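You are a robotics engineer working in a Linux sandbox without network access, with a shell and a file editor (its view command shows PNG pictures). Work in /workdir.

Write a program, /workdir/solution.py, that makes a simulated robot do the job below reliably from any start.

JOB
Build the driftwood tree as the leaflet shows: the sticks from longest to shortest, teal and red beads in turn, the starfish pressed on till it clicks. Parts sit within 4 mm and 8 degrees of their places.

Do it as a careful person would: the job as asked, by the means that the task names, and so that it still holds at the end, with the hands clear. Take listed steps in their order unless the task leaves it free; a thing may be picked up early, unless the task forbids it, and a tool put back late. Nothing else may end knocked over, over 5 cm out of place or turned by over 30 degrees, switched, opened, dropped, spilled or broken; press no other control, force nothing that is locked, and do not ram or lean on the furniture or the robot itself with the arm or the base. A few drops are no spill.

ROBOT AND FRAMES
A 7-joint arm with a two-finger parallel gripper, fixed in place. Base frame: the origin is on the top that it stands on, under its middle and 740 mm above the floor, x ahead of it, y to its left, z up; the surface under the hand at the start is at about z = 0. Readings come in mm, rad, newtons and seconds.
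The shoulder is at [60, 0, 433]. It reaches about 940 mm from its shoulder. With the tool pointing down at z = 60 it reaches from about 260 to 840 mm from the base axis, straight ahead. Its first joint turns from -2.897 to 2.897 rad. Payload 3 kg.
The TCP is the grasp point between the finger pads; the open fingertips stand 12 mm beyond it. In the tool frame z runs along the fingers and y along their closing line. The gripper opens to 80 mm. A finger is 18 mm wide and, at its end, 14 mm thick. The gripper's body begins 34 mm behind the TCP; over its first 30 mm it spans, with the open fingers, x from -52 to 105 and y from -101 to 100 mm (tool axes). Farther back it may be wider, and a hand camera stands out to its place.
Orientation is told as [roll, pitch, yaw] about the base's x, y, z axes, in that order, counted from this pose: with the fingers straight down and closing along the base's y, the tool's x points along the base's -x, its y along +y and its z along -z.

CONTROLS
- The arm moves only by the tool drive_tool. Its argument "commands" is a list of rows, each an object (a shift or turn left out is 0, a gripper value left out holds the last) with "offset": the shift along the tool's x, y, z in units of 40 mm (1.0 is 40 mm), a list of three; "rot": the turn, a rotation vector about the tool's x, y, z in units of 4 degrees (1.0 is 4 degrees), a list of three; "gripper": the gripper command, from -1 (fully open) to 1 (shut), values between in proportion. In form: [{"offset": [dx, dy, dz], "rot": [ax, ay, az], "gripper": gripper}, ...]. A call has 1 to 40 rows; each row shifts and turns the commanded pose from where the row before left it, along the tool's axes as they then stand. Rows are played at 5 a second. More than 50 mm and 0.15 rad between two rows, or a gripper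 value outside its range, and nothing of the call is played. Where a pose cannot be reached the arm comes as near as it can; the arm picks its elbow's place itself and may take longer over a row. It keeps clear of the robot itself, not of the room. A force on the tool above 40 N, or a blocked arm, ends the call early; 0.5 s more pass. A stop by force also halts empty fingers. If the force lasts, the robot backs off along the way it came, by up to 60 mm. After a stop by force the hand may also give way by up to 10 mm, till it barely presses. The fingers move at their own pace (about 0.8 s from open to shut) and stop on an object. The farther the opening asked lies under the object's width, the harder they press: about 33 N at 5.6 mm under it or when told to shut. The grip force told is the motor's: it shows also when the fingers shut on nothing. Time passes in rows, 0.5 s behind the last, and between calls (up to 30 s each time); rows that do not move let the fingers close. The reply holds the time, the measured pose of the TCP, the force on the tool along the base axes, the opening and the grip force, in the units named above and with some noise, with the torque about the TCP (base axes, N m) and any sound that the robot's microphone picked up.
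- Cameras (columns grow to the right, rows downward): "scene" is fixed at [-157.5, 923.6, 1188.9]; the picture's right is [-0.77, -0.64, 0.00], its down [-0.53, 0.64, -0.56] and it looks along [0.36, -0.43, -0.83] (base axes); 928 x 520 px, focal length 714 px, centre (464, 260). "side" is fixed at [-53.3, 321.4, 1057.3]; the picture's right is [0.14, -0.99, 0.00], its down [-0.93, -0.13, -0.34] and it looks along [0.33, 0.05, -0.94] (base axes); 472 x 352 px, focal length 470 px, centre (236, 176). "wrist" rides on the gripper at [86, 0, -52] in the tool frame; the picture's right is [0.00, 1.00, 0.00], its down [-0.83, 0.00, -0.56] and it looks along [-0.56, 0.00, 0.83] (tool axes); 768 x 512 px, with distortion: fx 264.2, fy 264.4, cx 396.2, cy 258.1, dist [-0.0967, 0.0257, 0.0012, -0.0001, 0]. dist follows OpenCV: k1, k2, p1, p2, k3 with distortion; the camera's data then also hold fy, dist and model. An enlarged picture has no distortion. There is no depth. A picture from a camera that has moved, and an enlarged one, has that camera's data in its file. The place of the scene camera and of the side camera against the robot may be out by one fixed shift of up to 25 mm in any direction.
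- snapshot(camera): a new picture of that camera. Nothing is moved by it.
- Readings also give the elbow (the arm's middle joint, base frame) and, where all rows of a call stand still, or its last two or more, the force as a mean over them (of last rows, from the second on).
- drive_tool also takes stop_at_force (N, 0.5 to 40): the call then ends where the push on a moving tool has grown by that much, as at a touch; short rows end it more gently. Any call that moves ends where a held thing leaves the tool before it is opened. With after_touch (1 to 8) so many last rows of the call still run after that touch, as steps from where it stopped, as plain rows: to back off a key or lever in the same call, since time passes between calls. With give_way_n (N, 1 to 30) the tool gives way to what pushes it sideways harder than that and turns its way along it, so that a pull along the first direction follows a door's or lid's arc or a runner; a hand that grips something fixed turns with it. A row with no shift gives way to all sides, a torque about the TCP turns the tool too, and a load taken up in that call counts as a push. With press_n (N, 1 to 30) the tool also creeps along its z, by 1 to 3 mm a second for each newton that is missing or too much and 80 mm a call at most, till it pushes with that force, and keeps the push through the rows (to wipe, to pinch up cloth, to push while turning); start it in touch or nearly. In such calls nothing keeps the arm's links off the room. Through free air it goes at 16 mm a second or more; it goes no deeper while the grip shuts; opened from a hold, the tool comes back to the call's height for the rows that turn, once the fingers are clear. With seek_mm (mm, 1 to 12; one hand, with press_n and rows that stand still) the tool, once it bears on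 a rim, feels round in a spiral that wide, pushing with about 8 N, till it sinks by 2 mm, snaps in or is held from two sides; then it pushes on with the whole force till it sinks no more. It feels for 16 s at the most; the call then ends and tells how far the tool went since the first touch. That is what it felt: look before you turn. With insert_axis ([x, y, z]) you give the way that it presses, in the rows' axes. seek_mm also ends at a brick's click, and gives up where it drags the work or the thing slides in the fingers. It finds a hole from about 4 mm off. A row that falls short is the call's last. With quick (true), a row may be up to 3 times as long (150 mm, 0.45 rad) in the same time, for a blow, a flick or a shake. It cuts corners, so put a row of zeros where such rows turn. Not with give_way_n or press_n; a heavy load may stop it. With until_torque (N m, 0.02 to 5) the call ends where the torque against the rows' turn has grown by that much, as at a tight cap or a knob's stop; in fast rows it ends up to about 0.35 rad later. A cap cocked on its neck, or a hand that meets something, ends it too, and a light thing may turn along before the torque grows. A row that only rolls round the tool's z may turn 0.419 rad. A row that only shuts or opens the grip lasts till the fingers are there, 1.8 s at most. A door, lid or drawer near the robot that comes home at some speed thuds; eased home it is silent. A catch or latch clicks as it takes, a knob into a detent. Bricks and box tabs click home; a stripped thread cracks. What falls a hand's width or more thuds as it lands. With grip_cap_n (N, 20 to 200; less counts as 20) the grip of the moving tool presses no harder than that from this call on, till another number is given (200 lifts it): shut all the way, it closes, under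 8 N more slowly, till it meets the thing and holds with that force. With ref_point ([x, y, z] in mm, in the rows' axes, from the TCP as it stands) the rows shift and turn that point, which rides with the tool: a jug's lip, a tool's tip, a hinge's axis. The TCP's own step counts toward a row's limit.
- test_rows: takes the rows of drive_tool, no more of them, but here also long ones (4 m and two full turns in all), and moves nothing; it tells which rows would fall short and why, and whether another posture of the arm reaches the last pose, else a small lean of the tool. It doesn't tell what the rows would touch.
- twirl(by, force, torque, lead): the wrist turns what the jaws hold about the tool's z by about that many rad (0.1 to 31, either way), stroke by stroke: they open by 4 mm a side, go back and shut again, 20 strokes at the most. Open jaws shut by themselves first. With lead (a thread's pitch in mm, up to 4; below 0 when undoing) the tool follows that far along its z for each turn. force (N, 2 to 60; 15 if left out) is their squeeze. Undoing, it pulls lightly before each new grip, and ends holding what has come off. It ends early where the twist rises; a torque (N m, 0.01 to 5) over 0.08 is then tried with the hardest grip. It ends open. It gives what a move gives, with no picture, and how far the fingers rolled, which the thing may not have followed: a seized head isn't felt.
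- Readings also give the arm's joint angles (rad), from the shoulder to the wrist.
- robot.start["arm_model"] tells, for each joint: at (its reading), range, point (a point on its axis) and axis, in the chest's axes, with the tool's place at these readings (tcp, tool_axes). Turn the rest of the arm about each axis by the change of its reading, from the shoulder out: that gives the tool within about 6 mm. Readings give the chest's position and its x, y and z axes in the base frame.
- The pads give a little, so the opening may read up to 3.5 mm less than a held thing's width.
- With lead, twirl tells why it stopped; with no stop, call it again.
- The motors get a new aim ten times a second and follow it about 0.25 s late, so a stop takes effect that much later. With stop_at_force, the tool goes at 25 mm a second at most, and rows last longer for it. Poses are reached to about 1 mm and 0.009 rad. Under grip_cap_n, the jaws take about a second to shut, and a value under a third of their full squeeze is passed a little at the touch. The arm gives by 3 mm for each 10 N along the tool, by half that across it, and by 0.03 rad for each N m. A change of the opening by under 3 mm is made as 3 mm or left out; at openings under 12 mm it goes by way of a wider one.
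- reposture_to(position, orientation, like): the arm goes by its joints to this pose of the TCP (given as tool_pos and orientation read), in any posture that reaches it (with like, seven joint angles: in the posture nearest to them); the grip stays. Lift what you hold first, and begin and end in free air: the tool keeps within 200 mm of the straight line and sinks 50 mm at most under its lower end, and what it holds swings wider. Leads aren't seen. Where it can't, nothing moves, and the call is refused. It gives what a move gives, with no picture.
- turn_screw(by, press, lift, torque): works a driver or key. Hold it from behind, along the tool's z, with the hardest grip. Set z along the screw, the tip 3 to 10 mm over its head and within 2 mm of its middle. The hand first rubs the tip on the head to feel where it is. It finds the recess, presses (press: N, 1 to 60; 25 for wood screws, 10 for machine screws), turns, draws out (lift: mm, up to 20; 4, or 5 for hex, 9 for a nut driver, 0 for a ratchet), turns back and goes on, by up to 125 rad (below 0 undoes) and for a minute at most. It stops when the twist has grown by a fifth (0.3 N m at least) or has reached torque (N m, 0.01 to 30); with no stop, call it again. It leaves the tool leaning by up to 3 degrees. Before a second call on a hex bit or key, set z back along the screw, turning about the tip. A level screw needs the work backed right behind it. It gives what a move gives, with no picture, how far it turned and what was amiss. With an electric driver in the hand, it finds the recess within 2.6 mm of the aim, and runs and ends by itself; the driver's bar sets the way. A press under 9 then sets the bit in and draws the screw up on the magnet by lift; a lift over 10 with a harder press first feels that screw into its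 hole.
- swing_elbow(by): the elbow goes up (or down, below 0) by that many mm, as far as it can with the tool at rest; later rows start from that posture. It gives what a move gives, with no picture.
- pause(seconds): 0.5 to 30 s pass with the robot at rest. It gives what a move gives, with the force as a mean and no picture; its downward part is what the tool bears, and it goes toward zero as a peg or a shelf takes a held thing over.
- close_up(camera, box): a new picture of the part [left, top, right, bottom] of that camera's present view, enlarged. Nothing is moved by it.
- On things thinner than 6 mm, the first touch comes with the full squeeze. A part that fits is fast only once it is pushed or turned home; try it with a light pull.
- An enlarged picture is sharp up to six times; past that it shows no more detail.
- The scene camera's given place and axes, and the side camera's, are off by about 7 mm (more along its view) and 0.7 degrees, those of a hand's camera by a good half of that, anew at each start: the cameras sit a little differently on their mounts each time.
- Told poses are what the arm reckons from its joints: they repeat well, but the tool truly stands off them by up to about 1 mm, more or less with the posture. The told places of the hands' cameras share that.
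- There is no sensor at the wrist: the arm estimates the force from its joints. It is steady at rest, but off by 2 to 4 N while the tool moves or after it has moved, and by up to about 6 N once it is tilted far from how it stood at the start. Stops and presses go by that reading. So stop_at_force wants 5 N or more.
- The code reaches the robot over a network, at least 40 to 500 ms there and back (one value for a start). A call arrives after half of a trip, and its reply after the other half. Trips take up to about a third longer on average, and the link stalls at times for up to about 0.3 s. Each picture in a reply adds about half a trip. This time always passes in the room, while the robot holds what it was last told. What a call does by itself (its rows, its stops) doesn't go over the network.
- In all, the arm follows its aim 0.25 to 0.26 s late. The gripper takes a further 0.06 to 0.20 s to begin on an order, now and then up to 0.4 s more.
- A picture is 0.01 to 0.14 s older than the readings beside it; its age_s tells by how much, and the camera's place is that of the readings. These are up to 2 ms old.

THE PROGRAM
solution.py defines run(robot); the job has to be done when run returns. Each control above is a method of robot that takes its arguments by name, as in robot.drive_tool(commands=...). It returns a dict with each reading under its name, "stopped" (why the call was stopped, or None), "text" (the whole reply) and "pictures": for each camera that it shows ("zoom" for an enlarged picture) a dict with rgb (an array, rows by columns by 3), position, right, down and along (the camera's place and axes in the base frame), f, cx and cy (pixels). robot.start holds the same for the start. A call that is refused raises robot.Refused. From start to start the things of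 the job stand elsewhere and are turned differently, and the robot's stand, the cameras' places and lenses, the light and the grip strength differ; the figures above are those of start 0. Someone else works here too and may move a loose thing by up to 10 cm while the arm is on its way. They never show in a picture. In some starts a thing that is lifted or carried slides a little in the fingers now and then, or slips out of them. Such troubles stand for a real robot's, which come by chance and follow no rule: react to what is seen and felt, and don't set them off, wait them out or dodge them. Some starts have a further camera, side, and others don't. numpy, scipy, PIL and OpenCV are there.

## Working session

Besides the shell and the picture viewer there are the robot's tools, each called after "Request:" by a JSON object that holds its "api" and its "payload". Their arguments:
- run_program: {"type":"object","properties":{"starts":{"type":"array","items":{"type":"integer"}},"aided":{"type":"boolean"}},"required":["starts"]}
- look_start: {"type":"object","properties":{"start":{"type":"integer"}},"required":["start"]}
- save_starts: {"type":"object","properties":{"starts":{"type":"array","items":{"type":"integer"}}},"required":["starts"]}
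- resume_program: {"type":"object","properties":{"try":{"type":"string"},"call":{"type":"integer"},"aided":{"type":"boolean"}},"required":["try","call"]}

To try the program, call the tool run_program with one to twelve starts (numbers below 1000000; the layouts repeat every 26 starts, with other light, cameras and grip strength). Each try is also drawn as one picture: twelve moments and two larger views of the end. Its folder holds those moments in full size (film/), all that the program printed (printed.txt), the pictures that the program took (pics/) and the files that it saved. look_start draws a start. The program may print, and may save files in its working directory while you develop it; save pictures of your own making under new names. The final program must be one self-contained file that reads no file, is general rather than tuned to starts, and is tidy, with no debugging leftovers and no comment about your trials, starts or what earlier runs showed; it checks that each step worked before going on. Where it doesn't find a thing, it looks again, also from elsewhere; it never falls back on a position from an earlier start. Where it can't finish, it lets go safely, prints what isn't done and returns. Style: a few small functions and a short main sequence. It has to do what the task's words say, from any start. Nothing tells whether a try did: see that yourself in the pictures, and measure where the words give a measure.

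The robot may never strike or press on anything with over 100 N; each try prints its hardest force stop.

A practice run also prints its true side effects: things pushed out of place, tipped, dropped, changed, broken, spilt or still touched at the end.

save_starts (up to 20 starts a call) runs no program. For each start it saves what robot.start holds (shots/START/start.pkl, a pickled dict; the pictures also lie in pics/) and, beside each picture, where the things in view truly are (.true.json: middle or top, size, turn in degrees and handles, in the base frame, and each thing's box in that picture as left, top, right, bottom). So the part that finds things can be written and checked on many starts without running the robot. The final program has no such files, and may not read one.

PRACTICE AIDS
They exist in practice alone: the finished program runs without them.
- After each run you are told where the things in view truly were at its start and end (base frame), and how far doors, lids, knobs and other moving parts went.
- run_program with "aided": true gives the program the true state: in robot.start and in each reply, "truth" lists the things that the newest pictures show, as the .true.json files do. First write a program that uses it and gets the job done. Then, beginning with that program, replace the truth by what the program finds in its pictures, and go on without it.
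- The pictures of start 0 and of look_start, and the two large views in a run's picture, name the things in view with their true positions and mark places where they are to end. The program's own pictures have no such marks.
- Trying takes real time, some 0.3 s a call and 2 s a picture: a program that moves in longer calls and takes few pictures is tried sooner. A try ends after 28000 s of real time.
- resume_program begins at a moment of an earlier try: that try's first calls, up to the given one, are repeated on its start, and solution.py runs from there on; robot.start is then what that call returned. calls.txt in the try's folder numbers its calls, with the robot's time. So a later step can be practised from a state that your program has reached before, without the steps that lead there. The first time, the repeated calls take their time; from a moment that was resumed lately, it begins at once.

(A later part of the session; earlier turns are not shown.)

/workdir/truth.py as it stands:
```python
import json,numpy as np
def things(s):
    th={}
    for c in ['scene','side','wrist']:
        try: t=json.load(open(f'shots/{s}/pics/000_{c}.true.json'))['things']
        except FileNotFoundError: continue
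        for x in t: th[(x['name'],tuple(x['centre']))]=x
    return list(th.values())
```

```bash
cd /workdir && cat src/g_plan.py
```

```text
# ---------------------------------------------------------------- choosing grasps and ways

CROWDING_COST = np.array([0, 0.5, 2.5, np.inf])


def prism(corners, ys):
    outline = along([*corners, corners[0]], 4)
    return np.concatenate([np.insert(outline, 1, y, axis=1) for y in ys])


HAND = np.concatenate([
    prism([(-29, -113), (-20, -34), (20, -34), (29, -113)], np.linspace(-101, 101, 17)),
    prism([(-52, -84), (-52, -46), (-29, -46)], (-16, -8, 0, 8, 16)),
    prism([(28, -88), (79, -70), (78, -62), (97, -49), (111, -70), (92, -83), (30, -103)], (-14, -7, 0, 7, 14)),
    *(at_height(46 * heading(np.arange(0, 360, 10)), z) for z in (-110, -125, -140, -155)),
    prism([(-25, -150), (-25, -112), (25, -112), (25, -150)], (-90, -78, -66, -54))])


def hand_points(gap):
    """Points on the hand, the camera and the fingers, in the tool's frame."""
    fingers = [(x, side * (gap / 2 + depth * min(14.5 + 0.3 * (12 - z), 27)), z) for x, side, depth, z in
               product((-9, -3, 3, 9), (-1, 1), (0, 0.5, 1), (12, 7, 2, -4, -12, -20, -28))]
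    return np.concatenate([HAND, fingers])


def part_points(part):
    """Points on a part, in its own frame."""
    ends, radius, height = replace(part, xy=np.zeros(2), yaw=0, lying=False).bulk()
    if part.kind == "star":
        return np.concatenate([circle(13, 0, 12)[:, 0], 34 * Z + circle(33, 0, 5)[:, 0, ::-1]])
    outline = (along(ends, 10)[:, None] + radius * heading(np.arange(0, 360, 60) + 30)).reshape(-1, 2)
    return np.concatenate([at_height(outline, 0), at_height(outline, height)])


@dataclass(eq=False)
class Grasp:
    """hold is the part's pose in the tool's frame; drag is how the closing fingers move it on the table."""
    hold: np.ndarray
    width: float
    opening: float
    cost: float
    drag: np.ndarray = field(default_factory=lambda: np.eye(4))
    hole_radius: float = HOLE_RADIUS


def grasp_at(part, xy, yaw, tilt, width, cost, z=None):
    """A grasp, given against the part as it lies; by default the fingertips stay just above the wood."""
    tool = frame(at_height(xy, z or 1.8 + heading(abs(tilt)) @ (12, 9)), facing(yaw, tilt))
    return Grasp(inv(tool) @ replace(part, xy=np.zeros(2), yaw=0).pose(), width, width + 13, cost)


def notch_grasp(star, notch, yaw, tilt):
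    """Takes the lying starfish between its arms; notch 0 has the fingers on both sides of the socket."""
    xy = (33.5, 0) - (9.7 - np.sign(90 - yaw) * 7 * np.tan(np.radians(tilt))) * heading(72 * notch)
    return grasp_at(star, xy, 72 * notch + yaw, tilt, 40, abs(tilt - 12) / 40 + (notch != 0))


def grasps(part, tilts=(0, 7, 15, 25, 35, 42)):
    """Grasps with which the camera sees the part's hole and the hand can bring it to the rod."""
    if part.lying:
        return [notch_grasp(part, 0, 0, tilt) for tilt in (-10, 0, 9, 18)]
    if part.kind == "star":
        return [grasp_at(part, (0, 0), 90, tilt, 11, abs(tilt - 20) / 60 + (z - 42) / 8, z)
                for z, tilt in product((42, 48), tilts[:-1])]
    offsets = [x for x in (0, 14, -25, 38, -60, 63, 90) if abs(x) <= max(part.length / 2 - 14, 0)]
    return [grasp_at(part, (x, 0), 0, tilt, WIDTH[part.kind], abs(x) / 250 + (x > 70) + max(15 - tilt, 0) / 40)
            for x, tilt in product(offsets, tilts) if tilt < 40 or not part.length]


def rough_grasps(part):
    """Grasps that are good enough to move a part out of a tight spot."""
    if part.lying:
        return [notch_grasp(part, *way) for way in product(range(5), (0, 180), (-10, 0, 9, 18))]
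    found = grasps(part, (-33, -25, -17, -8, 0, 7, 15, 25, 35, 45))
    if part.kind == "star":
        return found + [grasp_at(part, (0, 0), 0, tilt, 64, 2, 46) for tilt in (-25, 0, 25)]
    drags = [(0, -19), (0, 19)] + [*product((-25, 25), (-14, 0, 14)), (-45, 0), (45, 0)] * bool(part.length)
    for grasp, (angle, shift) in product(list(found), drags):
        pivot = frame(inv(grasp.hold)[:3, 3])
        drag = pivot @ frame(np.zeros(3), turn("z", angle)) @ frame(shift * Y) @ inv(pivot)
        opening = (grasp.width + 18 * heading(abs(angle))[1]) / heading(angle)[0] + 2 * abs(shift) + 11
        found.append(replace(grasp, drag=drag, opening=min(opening, 80), cost=grasp.cost + 3 + abs(angle) / 20))
    return found


def turned(part):
    """The part in all the turns that look the same."""
    step = 360 if part.lying else 180 if part.kind in ("stick", "star") else 15
    return [replace(part, yaw=part.yaw + extra) for extra in range(0, 360, step)]


def hand_costs(rate, poses, part, grasp):
    """How crowded it is for the hand and the part at each pose; inf where they would touch something."""
    points = np.concatenate([hand_points(grasp.opening), carry(grasp.hold, part_points(part))])
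    return CROWDING_COST[rate(carry(poses, points))]


def arm_costs(chain, rate, poses, costs, joints=None):
    """The costs of the poses with the arm's awkwardness added, and the joint angles for them."""
    free, angles, costs = np.isfinite(costs), np.zeros((len(poses), 7)), np.array(costs)
    if free.any():
        angles[free], reached = chain.inverse(poses[free], None if joints is None else np.tile(joints, (free.sum(), 1)))
        slack = np.minimum(angles[free] - chain.low, chain.high - angles[free]).min(1)
        costs[free] += np.where(reached, CROWDING_COST[rate(chain.bulk(angles[free]))], np.inf)
        costs[free] += 3 * np.maximum(0.35 - slack, 0) + 0.3 * np.abs(angles[free, 2]) + 0.03 * np.abs(angles[free, 6])
    return costs, angles


def way_up(chain, rate, part, grasp, pose, joints):
    """A free way from a grasp on the table to the travelling height, and the joint angles up there; or None."""
    azimuth, distance = polar(pose)[:2]
    lift = part.bulk()[2] + 22 - pose[2, 3]
    shifts = [np.zeros(2)] * bool(distance > 300) + [
        max(350 - distance, 60) * heading(azimuth + angle) for angle in (0, 35, -35, 75, -75, 120, -120, 180)]
    for shift in shifts:
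        top = raised(frame(at_height(shift, 0)) @ pose)
        corners = pose[:3, 3] + [(0, 0, 0), (0, 0, lift), (*(shift * 55 / max(norm(shift), 55)), lift + 3), (*shift, 200)]
        corners = [*corners, top[:3, 3]]
        poses = np.array([frame(point, pose[:3, :3]) for point in along(corners, 14)[1:]])
        costs, angles = arm_costs(chain, rate, poses, hand_costs(rate, poses, part, grasp), joints)
        if np.isfinite(costs).all() and np.abs(np.diff(angles, axis=0)).max() < 0.3 and polar(top)[1] > 295:
            return [frame(corner, pose[:3, :3]) for corner in corners], angles[-1]
    return None


def table_options(chain, table, part, spots, choice):
    """Spot, grasp, way up and posture for each way to have the part in hand at one of the spots, the best first."""
    rate, places = table.crowding(part), np.array([spot.pose() for spot in spots])
    poses = [places @ grasp.drag @ inv(grasp.hold) for grasp in choice]
    costs = [hand_costs(rate, pose, part, grasp) + grasp.cost for pose, grasp in zip(poses, choice)]
    poses = np.reshape(poses, (-1, 4, 4))
    costs, angles = arm_costs(chain, rate, poses, np.ravel(costs))
    for index in np.argsort(costs)[:min(40, np.isfinite(costs).sum())]:
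        grasp, spot = choice[index // len(spots)], spots[index % len(spots)]
        way = way_up(chain, rate, spot, grasp, poses[index], angles[index])
        if way:
            yield spot, grasp, *way


def lookouts(pose, part):
    """Two poses beside the one that holds the part over the rod's tip; the camera sees the tip from both."""
    over = raised(pose, pose[2, 3] + ROD_TOP + 14 - (pose @ part)[2, 3])
    return [over @ frame(side * Y) for side in (-58, 58)]


def rod_options(chain, table, part, choice, direction):
    """For each grasp the cost, the tool's pose and the posture of the best way to let go on the rod."""
    rate, seat, poses, costs = table.crowding(part, True), table.tops()[-1], [], []
    if part.kind == "stick":
        yaws, extra = direction + FAN[part.length] + np.array([0, 180]), 0
    else:
        yaws = direction + np.arange(0, 360, 15 if part.kind == "star" else 30)
        extra = 8 * (np.abs(wrap(yaws - direction - 90, 180)) > 1) * (part.kind == "star")
    for grasp in choice:
        around = carry(inv(grasp.hold), np.concatenate([hand_points(grasp.width), [(0, 0, -200)]]))
        depth = np.min(around[norm(around[:, :2]) < 6.5, 2], initial=300) - 6
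        z = seat if part.kind == "star" else max(seat + 0.7, ROD_TOP - depth)
        low = [frame(at_height(table.stand.xy, z), turn("z", yaw)) @ inv(grasp.hold) for yaw in yaws]
        poses.append(np.array([[pose, *lookouts(pose, grasp.hold), raised(pose)] for pose in low]))
        costs.append(hand_costs(rate, poses[-1], part, grasp) + np.reshape(extra + (z - seat) / 70, (-1, 1)))
    costs, angles = arm_costs(chain, table.crowding(part), np.reshape(poses, (-1, 4, 4)), np.ravel(costs))
    angles = angles.reshape(len(choice), -1, 4, 7)
    costs = np.where(np.ptp(angles, axis=2).max(2) < 1.3, costs.reshape(len(choice), -1, 4).max(2), np.inf)
    return [(costs[k, best], poses[k][best, 0], angles[k, best, 3]) for k, best in enumerate(costs.argmin(1))]


def direct_options(chain, table, part):
    """The ways to take a part so that it can go straight onto the rod."""
    choice = grasps(part)
    choice = [replace(grasp, cost=grasp.cost + option[0])
              for grasp, option in zip(choice, rod_options(chain, table, part, choice, table.direction))]
    return table_options(chain, table, part, turned(part), choice)


def blocked_parts(chain, table):
    """Plays the rest of the build through; gives the parts that could not be taken directly in their turn."""
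    future = copy(table)
    for kind, length in STEPS[len(table.tree):]:
        part = future.next_part(kind, length)
        if not part:
            return
        if not any(direct_options(chain, future, part)):
            yield part
        future.stack(part, table.direction + FAN.get(length, 0))


def best_direction(chain, table):
    """The direction for the sticks that is easy to build and overhangs the fewest loose parts."""
    def cost(direction):
        tree = replace(table.stand, kind="stick", length=max(FAN))
        fan = np.concatenate([along(replace(tree, length=length, yaw=direction + angle).bulk()[0], 10)
                              for length, angle in FAN.items()])
        total = sum(4 * np.exp((45 - norm(fan - part.xy).min()) / 20) for part in table.parts if part.kind != "trunk")
        for part in table.parts:
            if part.kind == "star" or part.length in list(FAN)[:3]:
                usual = [grasp for grasp in grasps(part) if grasp.cost < 0.3][-3:]
                total += min(20, *(option[0] for option in rod_options(chain, table, part, usual, direction)))
        return total
    return min(range(0, 180, 12), key=cost)


def free_spots(table, part):
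    """Places on open wood, within easy reach, to put a part down."""
    taken = table.clutter + table.PLATE + table.drawn([other.bulk() for other in table.parts if other is not part])
    room = ndimage.distance_transform_edt(taken == 0) * table.CELL
    room = np.minimum(np.minimum(room, norm(table.GRID - table.stand.xy) - 130), 110)
    score = room - np.abs(norm(table.GRID - SHOULDER) - 450) / 6 - 1000 * (room < 30) - 1000 * (table.GRID[..., 0] < 0)
    spots = []
    for _ in range(8):
        xy = table.GRID.reshape(-1, 2)[score.argmax()]
        score[norm(table.GRID - xy) < 50] = -np.inf
        yaws = bearing(xy - SHOULDER) + np.arange(-90, 91 if part.lying else 270, 30)
        spots += [replace(part, xy=xy, yaw=yaw) for yaw in yaws]
    return spots
```

```bash
cd /workdir && cat src/h_main.py src/debug.py build.sh
```

```text
# ---------------------------------------------------------------- looking

def survey(arm, table):
    """Looks over the whole table, from other places too if something is missing; tells whether all is there."""
    pairs = []
    arm.grip(80)
    for distance, first in ((470, -99), (600, -82), (370, -82)):
        azimuths = np.arange(first, 100, 33) * (1 if polar(arm.pose)[0] < 0 else -1)
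        for azimuth, yaw in zip(azimuths, (90, -90) * 4):
            arm.travel(posed(azimuth, distance, yaw, 22, 410))
            left = arm.view()
            arm.go(arm.pose @ frame(40 * Y))
            pairs.append((left, arm.view()))
        if not table.tree:
            arm.mount = true_mount([Plan(view.mounted(np.eye(4))) for pair in pairs for view in pair])
        pairs = [[view.mounted(arm.mount) for view in pair] for pair in pairs]
        points = np.concatenate([relief(*pair) for pair in pairs])
        if table.take_stock([Plan(view) for pair in pairs for view in pair], points):
            return True
    return False


def look_at(arm, table, part):
    """Looks at a part and its surroundings from above."""
    azimuth, distance = polar(part.pose())[:2]
    arm.travel(posed(azimuth, np.clip(distance, 350, 660), 90 if polar(arm.pose)[2] > -20 else -90, 22, 365))
    plan = Plan(arm.view())
    table.refresh(plan)
    star = part.kind == "star" and star_in([plan], part.xy, 150)
    if star:
        part.xy, part.yaw, part.lying = star.xy, star.yaw, star.lying


def measured(arm, part, grasp, spot):
    """The spot on the table as a close view shows it, or None if the part is not there."""
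    pose = spot.pose()
    if part.kind == "star":
        view = arm.close_view(carry(pose, 30 * Z)[0], 50)
        pose, share = fit([view], star_outline, pose, np.array([4, 4, 0.3, 3, 3, 6]), (4, 2, 1))
        yaw = bearing(pose[:2, 2 if part.lying else 0])
        return replace(spot, xy=pose[:2, 3], yaw=yaw) if share > 0.4 else None
    height = HEIGHT[part.kind]
    view = arm.close_view(at_height(spot.xy, height), 22)
    pose = hole_fit(view, pose, height, HOLE_RADIUS, np.array([5, 5, 10, 0, 0, 0]))
    if pose is None or abs(pose[2, 3]) > 0.12 * (view.eye[2] - height):
        return None
    mouth = carry(pose, height * Z)[0]
    grasp.hole_radius = HOLE_RADIUS * (view.eye[2] - height) / (view.eye[2] - mouth[2])
    return replace(spot, xy=view.onto(mouth, height))


def held(arm, part, grasp):
    """The grasp as a close view shows it now."""
    pose, height = arm.pose @ grasp.hold, HEIGHT[part.kind]
    if part.kind == "star":
        view = arm.close_view(carry(pose, 20 * Z)[0], 42)
        pose, share = fit([view], star_outline, pose, np.array([3, 3, 3, 4, 4, 4]), (4, 2, 1, 0.6))
        pose = pose if share > 0.25 else None
    else:
        view = arm.close_view(carry(pose, height * Z)[0], 20)
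        pose = hole_fit(view, pose, height, grasp.hole_radius, np.array([3, 3, 2, 0, 0, 0]))
    if pose is None or arm.gap < grasp.width - 5:
        raise Trouble(f"the {part.kind} has slipped")
    return replace(grasp, hold=inv(arm.pose) @ pose)


def find_rod(arm, table, pose, grasp):
    """Measures the rod's tip from both sides of the held part."""
    views = []
    for lookout in lookouts(pose, grasp.hold):
        arm.go(lookout)
        views.append(arm.close_view(at_height(table.stand.xy, ROD_TOP - 10), 28))
    xy = rod_fit(views, table.stand.xy, max(table.tops()[-1] + 4, 245))
    if xy is None:
        raise Trouble("the rod is not where it was seen")
    table.stand.xy = xy


def sits(arm, table):
    """Whether the newest part is seen around the rod, on top of the others."""
    top = table.tree[-1]
    azimuth, distance = polar(table.stand.pose())[:2]
    arm.travel(posed(azimuth + 8, distance, 90 if polar(arm.pose)[2] > -20 else -90, 22, 365))
    plan = Plan(arm.view())
    tints = plan.behind(plan.tint, at_height(table.stand.xy + 7 * heading(np.arange(0, 360, 20)), table.tops()[-1]))
    say("   sits", {kind: round(np.median(norm(tints - TINT[kind])) / norm(np.array(TINT[kind])), 2) for kind in TINT})
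    return top.kind == min(TINT, key=lambda kind: np.median(norm(tints - TINT[kind])))


# ---------------------------------------------------------------- handling

def first_reachable(arm, options):
    """Goes over the first option whose way down the robot itself also accepts."""
    for _, (spot, grasp, way, joints) in zip(range(8), options):
        arm.travel(way[-1], joints)
        if arm.reaches(*way[::-1]):
            return spot, grasp, way
    return None


def pick(arm, part, options):
    """Takes the part and lifts it; tells whether there was a way to."""
    chosen = first_reachable(arm, options)
    if not chosen:
        return False
    spot, grasp, way = chosen
    arm.grip(80)
    arm.go(way[3], frame((way[2] + 0.4 * (way[3] - way[2]))[:3, 3], way[0][:3, :3]))
    arm.way_out = way[3:]
    seen = measured(arm, part, grasp, spot)
    if not seen or norm(seen.xy - spot.xy) > 7:
        part.xy = (seen or part).xy
        raise Trouble(f"the {part.kind} is not where it was seen")
    way[:3] = [seen.pose() @ inv(spot.pose()) @ pose for pose in way[:3]]
    arm.grip(grasp.opening)
    arm.way_out = way[1:]
    arm.go(way[2])
    arm.settle(way[1])
    if not arm.move(way[0], stop_at_force=8) and arm.pose[2, 3] > way[0][2, 3] + 2.5:
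        raise Trouble(f"the fingers met something above the {part.kind}")
    hold = inv(arm.pose) @ seen.pose() @ grasp.drag
    say("   joints", np.round(arm.joints - arm.chain.inverse(arm.pose[None])[0][0], 2))
    arm.grip(0)
    if not -7 < arm.gap - grasp.width < 4:
        arm.grip(grasp.opening)
        raise Trouble(f"the fingers did not close on the {part.kind}")
    arm.load = part, replace(grasp, hold=hold, width=arm.gap, opening=grasp.width + 13, drag=np.eye(4))
    arm.withdraw()
    return True


def put_down(arm, table):
    """Lays the held part on free wood."""
    part, grasp = arm.load
    chosen = first_reachable(arm, table_options(arm.chain, table, part, free_spots(table, part), [grasp]))
    if not chosen:
        raise Trouble(f"there is no room to put the {part.kind} down")
    spot, _, way = chosen
    arm.way_out = way[1:]
    arm.go(way[3], way[2])
    arm.move(way[1], raised(way[0], way[0][2, 3] + 3), stop_at_force=7)
    arm.move(raised(way[0], way[0][2, 3] - 0.5), step=1, stop_at_force=6)
    arm.release()
    part.xy, part.yaw = spot.xy, spot.yaw
    arm.withdraw()


def enter(arm, table, part, grasp, pose):
    """Feels the part's hole onto the rod's tip; gives the grasp that did it."""
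    yaw = bearing((pose @ grasp.hold)[:2, 0])
    for nudge in (0, 0), (0, 0), *(2.2 * heading(np.arange(0, 360, 60))):
        grasp = held(arm, part, grasp)
        over = frame(at_height(table.stand.xy + nudge, ROD_TOP + 5), turn("z", yaw)) @ inv(grasp.hold)
        arm.go(raised(over, over[2, 3] + 7))
        arm.settle(over)
        if arm.move(raised(over, over[2, 3] - 13), stop_at_force=7) or (arm.pose @ grasp.hold)[2, 3] < ROD_TOP - 5:
            return grasp
        arm.go(raised(arm.pose, over[2, 3] + 7))
    raise Trouble(f"the {part.kind} does not go onto the rod")


def press(arm, seat):
    """Pushes the starfish down until it clicks."""
    arm.move(raised(arm.pose, seat - 3), step=2, stop_at_force=6)
    z = arm.pose[2, 3]
    while z > seat - 10 and arm.reply["wrist_force"][2] < 34:
        if "click" in str(arm.reply.get("heard")):
            return True
        z -= 0.8
        arm.move(raised(arm.pose, z))
        say("   press", arm.reply["tool_pos"], arm.reply["wrist_force"], arm.reply["torque"], z, seat)
    return False


def thread(arm, table):
    """Puts the held part on the rod and lowers it as far as the hand can follow."""
    part, grasp = arm.load
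    (cost, pose, joints), = rod_options(arm.chain, table, part, [grasp], table.direction)
    if not np.isfinite(cost):
        raise Trouble(f"the hand cannot bring the {part.kind} to the rod")
    arm.travel(raised(pose), joints)
    lowest = (pose @ grasp.hold)[2, 3]
    find_rod(arm, table, pose, held(arm, part, grasp))
    grasp = enter(arm, table, part, grasp, pose)
    z = arm.pose[2, 3] + lowest - (arm.pose @ grasp.hold)[2, 3]
    if part.kind != "star":
        arm.move(raised(arm.pose, z), stop_at_force=12)
    elif not press(arm, z):
        say("the starfish does not click")
    table.stack(part, bearing((arm.pose @ grasp.hold)[:2, 0]))
    arm.release()
    arm.withdraw()


# ---------------------------------------------------------------- the job

def move_aside(arm, table, part):
    """Moves a part from a tight spot to open wood; tells whether there was a way to."""
    look_at(arm, table, part)
    if pick(arm, part, table_options(arm.chain, table, part, turned(part), rough_grasps(part))):
        put_down(arm, table)
        return True
    return False


def add(arm, table, part):
    """One try at putting a part on the tree."""
    if part.kind in ("trunk", "stick"):
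        for other in list(blocked_parts(arm.chain, table)):
            if other is not part and not other.failures:
                other.failures = 1
                other.failures = 1 - move_aside(arm, table, other)
    look_at(arm, table, part)
    if not pick(arm, part, direct_options(arm.chain, table, part)):
        if not move_aside(arm, table, part):
            raise Trouble(f"the hand does not fit around the {part.kind}")
        return add(arm, table, part)
    thread(arm, table)
    if part.kind != "star" and not sits(arm, table):
        say("NOT SITTING")


def recover(arm, table):
    """Gets the hand up and empty."""
    arm.note(arm.robot.pause(seconds=1))
    if arm.load and arm.gap < arm.load[1].width - 5:
        arm.load[0].xy = (arm.pose @ arm.load[1].hold)[:2, 3]
        say("LOST", short(arm.load[0]), short(arm.pose))
        arm.release()
    arm.withdraw()
    if arm.load:
        put_down(arm, table)


def run(robot):
    arm, table = Arm(robot), Table()
    survey(arm, table)
    table.direction = best_direction(arm.chain, table)
    for step, (kind, length) in enumerate(STEPS):
        for attempt in range(4):
            part = table.next_part(kind, length)
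            try:
                if len(table.tree) == step:
                    add(arm, table, part)
            except Trouble as trouble:
                say("TROUBLE", trouble)
                part.failures += 1
                recover(arm, table)
                if attempt == 1:
                    survey(arm, table)
        if len(table.tree) == step:
            print("gave up at", kind, length)
            return
    arm.view()


# ---- dev logging (not part of the final program)
import pickle, time, traceback
LOG = {"views": [], "calls": []}
OUT = open("debug.txt", "w")
ARM = []
def short(x):
    if isinstance(x, Part): return f"<{x.kind}{int(x.length) or ''} {np.round(x.xy,1)} {x.yaw:.0f}{' lying' if x.lying else ''}>"
    if isinstance(x, Grasp):
        t = inv(x.hold); return f"<grasp at {np.round(t[:3,3],1)} rv {np.round(Rotation.from_matrix(DOWN@t[:3,:3]).as_rotvec(degrees=True),1)} w {x.width:.1f} r {x.hole_radius:.2f}>"
    if isinstance(x, np.ndarray) and x.shape == (4, 4): return f"<pose {np.round(x[:3,3],1)} {np.round(polar(x)[2:4])}>"
    if isinstance(x, np.ndarray): return str(np.round(x, 2))
    if isinstance(x, (tuple, list)): return "(" + ", ".join(map(short, x[:3] if len(x) < 4 else x[:1])) + ")"
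    if isinstance(x, float): return f"{x:.2f}"
    return str(x)[:90] if isinstance(x, (str, int, bool, np.bool_, type(None))) else ""
def say(*a):
    print(f"{ARM[0].reply['clock'] if ARM else 0:7.1f}", *a, file=OUT, flush=True)
def traced(name, keep=False):
    f = globals()[name]
    def g(*a, **k):
        t = time.process_time()
        try:
            r = f(*a, **k)
        except Trouble as e:
            say(name, "TROUBLE", e); raise
        say(name, short([x for x in a if isinstance(x, (Part, str))]), "->", short(r), f"[{time.process_time()-t:.1f}s, view {len(LOG['views'])-1}]")
        return r
    globals()[name] = g
for _n in ("survey", "true_mount", "best_direction", "look_at", "measured", "first_reachable", "pick", "put_down", "held", "rod_fit", "enter", "press", "thread", "add", "star_in", "sits", "move_aside", "recover"):
    if _n in globals(): traced(_n)
_fit = fit
def fit(views, shape, pose, slack, reaches):
    r = _fit(views, shape, pose, slack, reaches)
    say("   fit share %.2f shift %s turn %s" % (r[1], np.round((r[0]-pose)[:3,3],2), np.round(Rotation.from_matrix(r[0][:3,:3]@pose[:3,:3].T).as_rotvec(degrees=True),1)))
    LOG["calls"].append(("fit", len(LOG["views"]) - 1, len(views), pose, r[0], [v.project(seen_outline(shape, r[0], v)[0]) for v in views]))
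    return r
def _keep(f):
    def g(self, *a):
        v = f(self, *a); p = dict(v.picture); p["rgb"] = cv2.imencode(".jpg", p["rgb"], [1, 97])[1]
        LOG["views"].append((p, v.gap, self.mount, self.pose)); return v
    return g
Arm.view, Arm.close_view = _keep(Arm.view), _keep(Arm.close_view)
_note = Arm.note
def note(self, reply):
    ARM[:] = [self]; _note(self, reply)
    if reply.get("stopped") or reply.get("heard") or "short" in reply["text"]:
        say("   reply", reply.get("stopped"), reply.get("heard"), reply["tool_pos"], reply["wrist_force"], reply["finger_gap"], [l for l in reply["text"].split("\n") if "short" in l][:1])
Arm.note = note
_stock = Table.take_stock
def take_stock(self, *a):
    r = _stock(self, *a); say("stock", r, short(self.stand), " ".join(map(short, self.parts))); LOG.setdefault("tables", []).append(([vars(p).copy() for p in self.parts], vars(self.stand).copy(), np.float16(self.clutter))); return r
Table.take_stock = take_stock
_run = run
def run(robot):
    try:
        _run(robot)
    except Exception:
        say(traceback.format_exc()); print(traceback.format_exc()[-400:])
    finally:
        LOG["start"] = {k: v for k, v in robot.start.items() if k != "pictures"}
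        pickle.dump(LOG, open("log.pkl", "wb"))
cat src/[a-z]_*.py > solution.py
[ "$1" = dev ] && cat src/debug.py >> solution.py
python3 -c "import ast;ast.parse(open('solution.py').read())"
```

```bash
cd /workdir; cat dev.py lg.py dbg.sh t.py t2.py; ls runs | tail -20; nproc; free -m
```

```text
import glob,pickle,cv2,numpy as np
from truth import things
def load(s):
    return pickle.load(open(sorted(glob.glob(f'runs/0{{}}_start{s}/log.pkl'.format('[01][089]')))[0],'rb'))
def project(p,P):
    d=P-p['position']; z=np.maximum(d@p['along'],1e-3); x=d@p['right']/z; y=d@p['down']/z
    if 'dist' in p:
        k1,k2,p1,p2,_=p['dist']; r=x*x+y*y; k=1+k1*r+k2*r*r
        x,y=x*k+2*p1*x*y+p2*(r+2*x*x), y*k+p1*(r+2*y*y)+2*p2*x*y
    return np.stack([x*p['f']+p['cx'],y*p.get('fy',p['f'])+p['cy']],-1)
def flat(p,c,half,res,z=0):
    g=np.arange(-half,half+res/2,res); X,Y=np.meshgrid(c[0]+g,c[1]+g,indexing='ij')
    uv=project(p,np.stack([X,Y,0*X+z],-1)).astype('f4')
    return cv2.remap(p['rgb'],uv[...,0],uv[...,1],cv2.INTER_CUBIC)
def show(name,ims,cols):
    ims=list(ims)
    while len(ims)%cols: ims.append(ims[0]*0)
    im=np.vstack([np.hstack(ims[i:i+cols]) for i in range(0,len(ims),cols)])
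    cv2.imwrite(f'view/{name}.png',im[...,::-1] if im.ndim==3 else im)
def code(upto='z'):
    ns={'__name__':'__main__'}
    src=''.join(open(f).read() for f in sorted(glob.glob('src/[a-z]_*.py')) if f[4]<=upto)
    open('cur.py','w').write(src)
    import importlib,cur; importlib.reload(cur); return cur
def load2(s):
    return pickle.load(open(sorted(glob.glob(f'runs/*_start{s}/log.pkl'),key=lambda f:f[5:8] not in PAIRS)[0],'rb'))
PAIRS=('010',)
def truth_parts(s):
    out=[]
    for t in things(s):
        n=t['name']; k={'stone tree stand':'stand','trunk piece':'trunk','driftwood stick':'stick','teal bead':'teal','red bead':'red'}.get(n)
        if k: out.append((k,np.array(t['centre'][:2],float),t))
    return out
def true_mount(C,s,pics):
    T=[t for t in truth_parts(s) if t[0]!='stand']; V=[C.View(p,80,np.eye(4)) for r,p in pics]; obs=[]
    for v in V:
        for q in C.parts_in(C.Plan(v)):
            d=[np.linalg.norm(q.xy-t[1]) for t in T]; i=np.argmin(d)
            if d[i]<22 and T[i][0]==q.kind: obs.append((v,v.project(np.r_[q.xy,C.HEIGHT[q.kind]]),np.r_[T[i][1],C.HEIGHT[q.kind]]))
    def res(m):
        for v in V: M=v.told@C.frame(m[:3],C.spin(m[3:])); v.eye,v.axes=M[:3,3],M[:3,:3]
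        return np.concatenate([v.project(P)-uv for v,uv,P in obs])
    m=C.least_squares(res,np.zeros(6),loss='soft_l1',f_scale=.5).x
    return C.frame(m[:3],C.spin(m[3:]))
def six(M):
    from scipy.spatial.transform import Rotation as R
    return np.round(np.r_[M[:3,3],R.from_matrix(M[:3,:3]).as_rotvec(degrees=True)],2)
def ray(v,uv):
    p=v.picture; d=v.axes@np.array([(uv[0]+.5-p['cx'])/p['f'],(uv[1]+.5-p['cy'])/p['f'],1]); return v.eye,d/np.linalg.norm(d)
def tri(rs):
    A=sum(np.eye(3)-np.outer(d,d) for e,d in rs); b=sum((np.eye(3)-np.outer(d,d))@e for e,d in rs); return np.linalg.solve(A,b)
import pickle,cv2,numpy as np,glob,sys
def log(run):
    L=pickle.load(open(glob.glob(f'runs/{run}*/log.pkl')[0] if '_' not in run else f'runs/{run}/log.pkl','rb'))
    return L
def view(C,L,i):
    p,gap,mount,pose=L['views'][i]; p=dict(p); p['rgb']=cv2.imdecode(p['rgb'],1); return C.View(p,gap,mount)
def overlay(L,i,w=480):
    p=L['views'][i][0]; im=cv2.imdecode(p['rgb'],1).copy()
    for c in L['calls']:
        if c[0]=='fit' and c[1]-c[2]<i<=c[1]:
            for u,v in c[5][i-c[1]+c[2]-1]: cv2.circle(im,(int(u*8),int(v*8)),12,(0,255,0),-1,cv2.LINE_AA,3)
    im=cv2.resize(im,(w,w*2//3),interpolation=cv2.INTER_AREA); cv2.putText(im,str(i),(5,20),0,.6,(255,255,0),2); return im
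if __name__=='__main__':
    import dev
    L=log(sys.argv[1]); ids=list(eval(sys.argv[2])); cols=int(sys.argv[3]) if len(sys.argv)>3 else 3
    dev.show('a',[overlay(L,i,1440//max(cols,2)) for i in ids],cols)
# usage: dbg.sh run t0 t1
awk -v a=$2 -v b=$3 '$1>=a && $1<=b' runs/$1/debug.txt | grep -vE "^ *[0-9.]+ (add|thread|enter|recover|move_aside|pick|held) TROUBLE|fit share (1.00|0.9)|(add|thread|enter) \(" | sed -E 's/; the commanded pose[a-zA-Z,'"'"' ]*//; s/np.float64//g; s/ \[[0-9.]+s, view/ [v/; s/the force on the tool changed by as much as was asked/touch/; s/(measured|held|pick) \(.*\) ->/\1/' | cut -c1-${4:-170}
import os; os.environ['OMP_NUM_THREADS']='1'
import dev,pickle,time,numpy as np,sys
from multiprocessing import Pool
C=dev.code()
def one(s):
    T=C.Table(); T.parts,T.stand,T.clutter=pickle.load(open(f'view/table{s}.pkl','rb'))
    ch=C.Chain(pickle.load(open(f'shots/{s%26}/start.pkl','rb')))
    t=time.time(); T.direction=C.best_direction(ch,T); t1=time.time(); B=list(C.blocked_parts(ch,T))
    out=[f'{s}: stand {np.round(T.stand.xy)} dir {T.direction} parts {len(T.parts)} ({t1-t:.1f}s {time.time()-t1:.1f}s)']
    for part in B:
        t=time.time(); o=next(C.table_options(ch,T,part,C.turned(part),C.rough_grasps(part)),None)
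        o2=o and next(C.table_options(ch,T,part,C.free_spots(T,part),[C.replace(o[1],drag=np.eye(4))]),None)
        out.append(f'  {part.kind}{part.length} {np.round(part.xy)} '+('NO WAY' if o is None else f'{np.round(C.polar(o[2][0])[2:4])} cost {o[1].cost:.1f} -> {o2 and np.round(o2[0].xy)}')+f' ({time.time()-t:.1f}s)')
    return '\n'.join(out)
for r in Pool(2).imap(one,eval(sys.argv[1])): print(r,flush=True)
import os; os.environ['OMP_NUM_THREADS']='1'
import dev,pickle,numpy as np,sys
from multiprocessing import Pool
C=dev.code()
def one(s):
    pics=dev.load2(s); M=pickle.load(open(f'view/mount{s}.pkl','rb'))
    V=[C.View(p,80,M) for r,p in pics]
    T=C.Table(); ok=T.take_stock([C.Plan(v) for v in V],np.concatenate([C.relief(a,b) for a,b in zip(V[::2],V[1::2])]))
    pickle.dump((T.parts,T.stand,T.clutter),open(f'view/table{s}.pkl','wb')); return s,ok
print(Pool(2).map(one,range(12),1))
010_start10
010_start11
010_start2
010_start3
010_start4
010_start5
010_start6
010_start7
010_start8
010_start9
011_start1
012_start1
013_start0
013_start1
013_start2
013_start3
013_start4
013_start5
013_start6
013_start7
2
               total        used        free      shared  buff/cache   available
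Mem:            3984         315        3527          13         363        3669
Swap:              0           0           0
```

```bash
cd /workdir && sh dbg.sh 013_start0 0 2000 150 | head -90; for s in 1 4 7; do tail -3 runs/013_start$s/printed.txt; tail -2 runs/013_start$s/calls.txt | cut -c1-150; done
```

```text
   81.0 true_mount () -> <pose [ 0.7 -2.6 -5.5] [ 178. -180.]> [v 13]
   81.0 star_in () -> <star [ 231.9 -160. ] 150 lying> [v 13]
   81.0 stock True <stand [311.6 330.6] 0> <trunk [200.3 174. ] 0> <stick258 [225.6 440.9] 6> <teal [281.7 161.1] 0> <stick228 [220.6  89.5] 0> <red [
   81.0 survey () -> True [v 13]
   81.0 best_direction () -> 60 [v 13]
  123.2 look_at (<stick168 [424.5 358.1] 89>) -> None [v 14]
  129.3 first_reachable () -> (<stick168 [424.5 358.1] 89>, <grasp at [63.   0.  14.8] rv [0. 7. 0.] w 28.0 r 4.00>, (<pose [406.4 421.4  14.8] [39.  
  132.4 measured <stick168 [423.4 358.2] 89> [v 15]
  139.4    reply stopped in row 1: touch[405.8, 422.2, 27.8] [-1.0, 0.1, 0.5] 77.0 []
  139.4 TROUBLE the fingers met something above the stick
  144.7 recover () -> None [v 15]
  158.9 star_in () -> <star [ 231.9 -161. ] 150 lying> [v 16]
  158.9 look_at (<star [ 231.9 -161. ] 150 lying>) -> None [v 16]
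  168.5 first_reachable () -> (<star [ 231.9 -161. ] 150 lying>, <grasp at [-5.9  0.  21.9] rv [  -0. -109.   -0.] w 40.0 r 4.00>, (<pose [ 212.3 -149
  172.2    fit share 0.74 shift [-0.82  1.15  0.38] turn [-0.2 -0.5  1. ]
  172.2 measured <star [ 231.  -159.9] 151 lying> [v 17]
  179.8    joints [-0.01 -0.    0.01  0.    0.02 -0.   -0.02]
  185.8 pick True [v 17]
  200.8 first_reachable () -> (<star [  8. 500.] 96 lying>, <grasp at [-5.2 -0.1 22.4] rv [  -0.2 -109.     0. ] w 37.8 r 4.00>, (<pose [  5.7 522.9  
  211.7 put_down () -> None [v 17]
  211.7 move_aside (<star [  8. 500.] 96 lying>) -> True [v 17]
  216.3 look_at (<trunk [200.7 173.8] 0>) -> None [v 18]
  228.3 first_reachable () -> (<trunk [200.7 173.8] 0>, <grasp at [ 0.   0.  16.7] rv [ 0. 42.  0.] w 31.0 r 4.00>, (<pose [200.7 173.8  16.7] [-51.  
  231.9 measured <trunk [199.3 173.7] 0> [v 19]
  239.6    joints [-0.08  0.    0.05  0.01 -0.07 -0.03  0.05]
  245.1 pick True [v 19]
  247.7 held <grasp at [-1.1 -0.  16.5] rv [ 0.1 42.3  0.2] w 30.8 r 4.11> [v 20]
  250.5    fit share 0.66 shift [ 0.48 -0.13  0.  ] turn [0. 0. 0.]
  250.5 rod_fit () -> [309.56 329.94] [v 22]
  250.5 held <grasp at [-0.9  0.5 16.4] rv [ 0.1 42.3  0.2] w 30.8 r 4.11> [v 23]
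  261.7    reply None thud [307.9, 328.4, 183.1] [-2.3, 0.2, 0.5] 43.8 []
  269.6    sits {'stick': (0.84), 'trunk': (0.35), 'teal': (0.89), 'red': (1.09)}
  269.6 sits () -> True [v 24]
  283.6 look_at (<stick258 [225.4 441. ] -173>) -> None [v 25]
  288.0 first_reachable () -> (<stick258 [225.4 441. ] -173>, <grasp at [63.   0.  16.8] rv [ 0. 35.  0.] w 28.0 r 4.00>, (<pose [162.9 433.3  16.8] [
  291.6 measured <stick258 [224.5 440.8] -173> [v 26]
  296.2    joints [-0.42 -0.14  0.38 -0.03 -0.31  0.3   0.11]
  301.1    reply stopped in row 16: the held thing left the tool[164.4, 433.0, 365.2] [2.3, -0.9, -3.3] 0.0 []
  301.1 TROUBLE the arm was stopped: stopped in row 16: the held thing left the tool
  302.7 LOST <stick258 [226.4 440.5] -173> <pose [164.5 433.  365. ] [110.  35.]>
  303.9 recover () -> None [v 26]
  315.1 look_at (<stick258 [229.9 440.9] -173>) -> None [v 27]
  318.5 first_reachable () -> (<stick258 [229.9 440.9] -173>, <grasp at [63.   0.  16.8] rv [ 0. 35.  0.] w 28.0 r 4.00>, (<pose [167.3 433.6  16.8] [
  322.1 measured <stick258 [229.4 440.9] -173> [v 28]
  329.0    joints [-0.4  -0.13  0.37 -0.03 -0.3   0.28  0.11]
  333.9 pick True [v 28]
  342.9    fit share 0.84 shift [0.03 0.67 0.14] turn [0. 0. 0.]
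  342.9 held <grasp at [61.8 -0.7 16.7] rv [-0.2 35.   0.5] w 24.5 r 4.11> [v 29]
  345.7    fit share 0.83 shift [ 0.56 -0.09  0.  ] turn [0. 0. 0.]
  345.7 rod_fit () -> [309.12 330.35] [v 31]
  345.7    fit share 0.89 shift [ 0.36 -0.39 -0.18] turn [0. 0. 0.]
  345.7 held <grasp at [62.6 -0.2 17. ] rv [-0.2 35.   0.5] w 24.5 r 4.11> [v 32]
  367.5    sits {'stick': (0.23), 'trunk': (0.75), 'teal': (0.7), 'red': (1.26)}
  367.5 sits () -> True [v 33]
  370.4 look_at (<teal [281.8 161. ] 0>) -> None [v 34]
  376.6 first_reachable () -> (<teal [281.8 161. ] 345>, <grasp at [ 0.   0.  16.7] rv [ 0. 42.  0.] w 22.0 r 4.00>, (<pose [281.8 161.   16.7] [-51. 
  380.4 measured <teal [280.6 161.1] 345> [v 35]
  387.5    joints [ 0.16  0.   -0.12 -0.02  0.13  0.07 -0.08]
  392.9 pick True [v 35]
  395.8 held <grasp at [ 0.1 -0.1 15.7] rv [-0.1 41.9 -0.3] w 20.5 r 4.10> [v 36]
  398.7    fit share 0.79 shift [ 0.23 -0.02  0.  ] turn [0. 0. 0.]
  398.7 rod_fit () -> [309.35 330.33] [v 38]
  398.7 held <grasp at [-0.5  0.1 15.8] rv [-0.1 41.9 -0.3] w 20.5 r 4.10> [v 39]
  417.9    sits {'stick': (1.56), 'trunk': (2.54), 'teal': (0.13), 'red': (2.42)}
  417.9 sits () -> True [v 40]
  426.6 look_at (<stick228 [220.7  89.1] 180>) -> None [v 41]
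  435.1 first_reachable () -> (<stick228 [220.7  89.1] 360>, <grasp at [63.   0.  16.8] rv [ 0. 35.  0.] w 28.0 r 4.00>, (<pose [283.7  88.9  16.8] [-
  439.1 measured <stick228 [220.   89.4] 360> [v 42]
  446.2    joints [ 0.11  0.   -0.07 -0.01  0.14  0.03 -0.1 ]
  448.6    reply stopped in row 4: the held thing left the tool[332.4, 108.9, 40.0] [-1.1, 0.0, -0.1] 0.0 []
  448.6 TROUBLE the arm was stopped: stopped in row 4: the held thing left the tool
  450.2 LOST <stick228 [269.3 109.4] 180> <pose [332.3 108.7  40. ] [-22.  35.]>
  454.9 recover () -> None [v 42]
  464.7 look_at (<stick228 [225.7  89.7] 178>) -> None [v 43]
  468.9 first_reachable () -> (<stick228 [225.7  89.7] 358>, <grasp at [63.   0.  16.8] rv [ 0. 35.  0.] w 28.0 r 4.00>, (<pose [288.7  87.9  16.8] [-
  472.4 measured <stick228 [225.1  90.3] 358> [v 44]
  479.5    joints [ 0.1   0.   -0.06 -0.01  0.13  0.03 -0.09]
  484.9 pick True [v 44]
  488.3 held <grasp at [63.8  0.2 19.1] rv [-0.  35.   0.1] w 22.5 r 4.10> [v 45]
  491.2 rod_fit () -> [309.53 330.25] [v 47]
  491.2    fit share 0.89 shift [ 0.19  0.06 -2.71] turn [0. 0. 0.]
  491.2 held <grasp at [64.8  0.3 19.5] rv [-0.  35.   0.1] w 22.5 r 4.10> [v 48]
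  510.5    sits {'stick': (0.27), 'trunk': (0.57), 'teal': (0.74), 'red': (1.2)}
  510.5 sits () -> True [v 49]
  512.2 look_at (<red [189.5 341. ] 0>) -> None [v 50]
  517.0 first_reachable () -> (<red [189.5 341. ] 120>, <grasp at [ 0.   0.  16.7] rv [ 0. 42.  0.] w 22.0 r 4.00>, (<pose [189.5 341.   16.7] [51. 42
  520.6 measured <red [189.4 340.6] 120> [v 51]
  527.5    joints [-0.06  0.    0.05 -0.01 -0.05  0.02  0.03]
  532.4 pick True [v 51]
  534.9 held <grasp at [ 0.6 -0.2 16.2] rv [-0.1 42.  -0.2] w 21.2 r 4.10> [v 52]
35 81.8 s drive_tool
36 81.9 s snapshot
35 76.7 s drive_tool
36 76.8 s snapshot
36 85.3 s drive_tool
37 85.4 s snapshot
```

```bash
cd /workdir && python3 - <<'E'
import re,collections
T=collections.Counter(); N=collections.Counter()
for l in open('runs/013_start2/debug.txt'):
    m=re.match(r' *[\d.]+ (\w+) .*\[([\d.]+)s, view',l)
    if m: T[m[1]]+=float(m[2]); N[m[1]]+=1
for k,v in T.most_common(): print(k,round(v),N[k])
E
grep -E "held|joints" runs/013_start2/debug.txt | cut -c1-170 | head -60
```

```text
add 88 16
survey 61 1
look_at 17 19
star_in 15 2
thread 12 16
best_direction 9 1
sits 9 15
pick 6 17
held 5 32
first_reachable 4 19
rod_fit 3 16
enter 3 16
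measured 2 18
true_mount 1 1
press 0 1
recover 0 2
  145.8    joints [ 0.19  0.01 -0.19 -0.02  0.19  0.07 -0.11]
  175.5    joints [ 0.14  0.   -0.11 -0.01  0.11  0.05 -0.08]
  183.9 held (<trunk [319.2 160.8] 0>) -> <grasp at [ 0.1  0.4 16.2] rv [-0.2 41.9 -0.4] w 29.1 r 4.13> [0.1s, view 18]
  187.1 held (<trunk [319.2 160.8] 0>) -> <grasp at [-0.4  0.3 16.3] rv [-0.2 41.9 -0.4] w 29.1 r 4.13> [0.1s, view 21]
  232.6    joints [ 0.08  0.   -0.09 -0.01  0.1   0.03 -0.05]
  239.8 held (<stick258 [330.7 470.2] -175>) -> <grasp at [62.4 -0.3 17.3] rv [ 0. 35. -0.] w 24.6 r 4.14> [0.1s, view 25]
  242.9 held (<stick258 [330.7 470.2] -175>) -> <grasp at [62.5 -0.2 17.5] rv [ 0. 35. -0.] w 24.6 r 4.14> [0.2s, view 28]
  281.3    joints [ 0.03 -0.   -0.03 -0.    0.03  0.01 -0.02]
  293.4 held (<teal [376.2 193.1] 0>) -> <grasp at [ 0.3 -0.  16.4] rv [ 0.1 42.  -0.1] w 21.1 r 4.12> [0.1s, view 32]
  296.5 held (<teal [376.2 193.1] 0>) -> <grasp at [ 0.4  0.2 16.1] rv [ 0.1 42.  -0.1] w 21.1 r 4.12> [0.1s, view 35]
  344.3    joints [-0.01  0.    0.01 -0.   -0.01  0.    0.01]
  354.8 held (<stick228 [250.2  19.7] -180>) -> <grasp at [64.1 -0.2 15.5] rv [ 0.1 34.9  0.4] w 22.4 r 4.12> [0.1s, view 39]
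  357.9 held (<stick228 [250.2  19.7] -180>) -> <grasp at [63.7  0.4 15.3] rv [ 0.1 34.9  0.4] w 22.4 r 4.12> [0.2s, view 42]
  395.6    joints [-0.07  0.    0.05 -0.01 -0.05  0.02  0.04]
  403.5 held (<red [173.5 282.8] 0>) -> <grasp at [ 1.5  0.  15.1] rv [ 0.  42.  -0.1] w 19.8 r 4.12> [0.2s, view 46]
  406.6 held (<red [173.5 282.8] 0>) -> <grasp at [ 1.6  0.8 15.2] rv [ 0.  42.  -0.1] w 19.8 r 4.12> [0.2s, view 49]
  447.4    joints [-0.02 -0.    0.03 -0.   -0.04  0.01  0.01]
  459.3 held (<stick198 [254.9 672.1] 159>) -> <grasp at [62.5 -0.5 16.8] rv [-0.1 35.   0.1] w 23.0 r 4.14> [0.1s, view 53]
  462.5 held (<stick198 [254.9 672.1] 159>) -> <grasp at [62.5  0.3 16.7] rv [-0.1 35.   0.1] w 23.0 r 4.14> [0.2s, view 56]
  496.0    joints [ 0.18 -0.   -0.13 -0.02  0.27  0.05 -0.19]
  503.9 held (<teal [429.4 245.1] 0>) -> <grasp at [-0.2 -0.  15.5] rv [-0.1 15.1  0.4] w 21.1 r 4.12> [0.1s, view 60]
  507.1 held (<teal [429.4 245.1] 0>) -> <grasp at [-0.7  0.7 15.2] rv [-0.1 15.1  0.4] w 21.1 r 4.12> [0.1s, view 63]
  540.6    joints [-0.18 -0.06  0.07 -0.13 -0.76  0.13  0.62]
  571.2    joints [-0.14 -0.05  0.03 -0.13 -0.78  0.1   0.66]
  586.7 held (<stick168 [317.6 422.4] -178>) -> <grasp at [63.8  0.7 16.4] rv [ 0.3 24.9 -0.2] w 21.1 r 4.14> [0.1s, view 70]
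  590.0 held (<stick168 [317.6 422.4] -178>) -> <grasp at [63.8  1.1 16.8] rv [ 0.3 24.9 -0.2] w 21.1 r 4.14> [0.1s, view 73]
  630.7    joints [ 0.  0. -0. -0.  0.  0. -0.]
  638.4 held (<red [124.3 440.3] 0>) -> <grasp at [-0.7 -0.2 16. ] rv [-0.3 41.8 -0.1] w 21.1 r 4.12> [0.1s, view 77]
  641.5 held (<red [124.3 440.3] 0>) -> <grasp at [-0.3  0.2 15.9] rv [-0.3 41.8 -0.1] w 21.1 r 4.12> [0.1s, view 80]
  686.2    joints [ 0.02  0.   -0.01 -0.    0.03  0.   -0.02]
  698.0 held (<stick138 [394.3 -54.4] 158>) -> <grasp at [15.3 -0.4 16.5] rv [ 0.  24.9 -0.1] w 24.6 r 4.14> [0.1s, view 84]
  701.1 held (<stick138 [394.3 -54.4] 158>) -> <grasp at [15.2  0.1 16.4] rv [ 0.  24.9 -0.1] w 24.6 r 4.14> [0.2s, view 87]
  737.6    joints [-0.04  0.    0.03 -0.   -0.04  0.01  0.03]
  745.2 held (<teal [124.3 311.8] 0>) -> <grasp at [-0.8  0.1 15.2] rv [-0.  42.2  0.1] w 19.8 r 4.11> [0.1s, view 91]
  748.3 held (<teal [124.3 311.8] 0>) -> <grasp at [-1.3  0.2 15.6] rv [-0.  42.2  0.1] w 19.8 r 4.11> [0.1s, view 94]
  789.0    joints [-0.  0.  0. -0. -0. -0. -0.]
  796.5 held (<stick108 [324.5 550.8] -158>) -> <grasp at [14.4 -0.3 16.7] rv [ 0.1 34.9 -0.2] w 25.3 r 4.14> [0.1s, view 98]
  799.6 held (<stick108 [324.5 550.8] -158>) -> <grasp at [14.4  0.3 16.8] rv [ 0.1 34.9 -0.2] w 25.3 r 4.14> [0.1s, view 101]
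  833.8    joints [ 0.21  0.01 -0.16 -0.    0.21  0.01 -0.15]
  842.0 held (<red [342.4  69. ] 0>) -> <grasp at [ 0.3  0.2 15.7] rv [ 0.2 42.3 -0. ] w 20.5 r 4.12> [0.1s, view 105]
  845.1 held (<red [342.4  69. ] 0>) -> <grasp at [ 0.2  0.6 16. ] rv [ 0.2 42.3 -0. ] w 20.5 r 4.12> [0.2s, view 108]
  887.7    joints [ 0.06 -0.   -0.05 -0.    0.06  0.01 -0.04]
  900.6 held (<stick78 [ 398.1 -220.9] 129>) -> <grasp at [ 0.9 -0.2 15.3] rv [-0. 35.  0.] w 26.2 r 4.14> [0.1s, view 112]
  903.7 held (<stick78 [ 398.1 -220.9] 129>) -> <grasp at [ 0.9  0.4 15.7] rv [-0. 35.  0.] w 26.2 r 4.14> [0.1s, view 115]
  938.2    joints [ 0.14 -0.02 -0.01 -0.12  0.77  0.08 -0.65]
  953.4 held (<teal [450.7  52.8] 0>) -> <grasp at [-0.3  0.  16.2] rv [-0.2 15.  -0.1] w 21.1 r 4.12> [0.2s, view 119]
  956.6 held (<teal [450.7  52.8] 0>) -> <grasp at [-0.3  0.6 16.3] rv [-0.2 15.  -0.1] w 21.1 r 4.12> [0.1s, view 122]
  993.0    joints [-0.   -0.    0.01  0.    0.04 -0.   -0.04]
 1006.8 held (<star [548.8 -45.2] 190 lying>) -> <grasp at [-5.6 -0.4 23.4] rv [ -0.3 -90.5  -0.7] w 36.8 r 4.00> [0.7s, view 126]
 1010.8 held (<star [548.8 -45.2] 190 lying>) -> <grasp at [-5.9  0.3 23.5] rv [ -0.4 -90.6  -0.6] w 36.8 r 4.00> [0.5s, view 129]
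```

```bash
cd /workdir && sh dbg.sh 013_start0 590 2000 150 | grep -v "fit share" | tail -22; ls runs/013_start0 runs/013_start0/film; cat runs/013_start0/printed.txt | tail -5; ls runs/013_start0/*.png runs/013_start0/*.json 2>/dev/null
```

```text
  692.1 recover () -> None [v 74]
  768.3 star_in () -> <star [ 11.4 501.1] 100 lying> [v 88]
  768.3 stock True <stand [300.  339.5] 0> <stick168 [457.6 416.1] -89> <red [386.2  71.9] 0> <stick138 [286.4 -12.8] 11> <teal [482.2 113.6] 0> <stic
  768.3 survey () -> True [v 88]
  810.5 look_at (<stick168 [457.4 416.9] 91>) -> None [v 89]
  810.5 first_reachable () -> None [v 89]
  810.5 pick False [v 89]
  812.7 look_at (<stick168 [456.9 416.8] 91>) -> None [v 90]
  812.7 first_reachable () -> None [v 90]
  812.7 pick False [v 90]
  812.7 move_aside (<stick168 [456.9 416.8] 91>) -> False [v 90]
  812.7 TROUBLE the hand does not fit around the stick
  815.9 recover () -> None [v 90]
  820.6 look_at (<stick168 [457.  416.9] 91>) -> None [v 91]
  820.6 first_reachable () -> None [v 91]
  820.6 pick False [v 91]
  822.8 look_at (<stick168 [457.  416.7] 91>) -> None [v 92]
  822.8 first_reachable () -> None [v 92]
  822.8 pick False [v 92]
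  822.8 move_aside (<stick168 [457.  416.7] 91>) -> False [v 92]
  822.8 TROUBLE the hand does not fit around the stick
  826.2 recover () -> None [v 92]
runs/013_start0:
calls.txt
debug.txt
film
film.png
log.pkl
pics
printed.txt
solution.py

runs/013_start0/film:
00_0s.png
01_33s.png
02_67s.png
03_127s.png
04_167s.png
05_212s.png
06_270s.png
07_341s.png
08_427s.png
09_532s.png
10_668s.png
11_826s.png
gave up at stick 168
runs/013_start0/film.png
```

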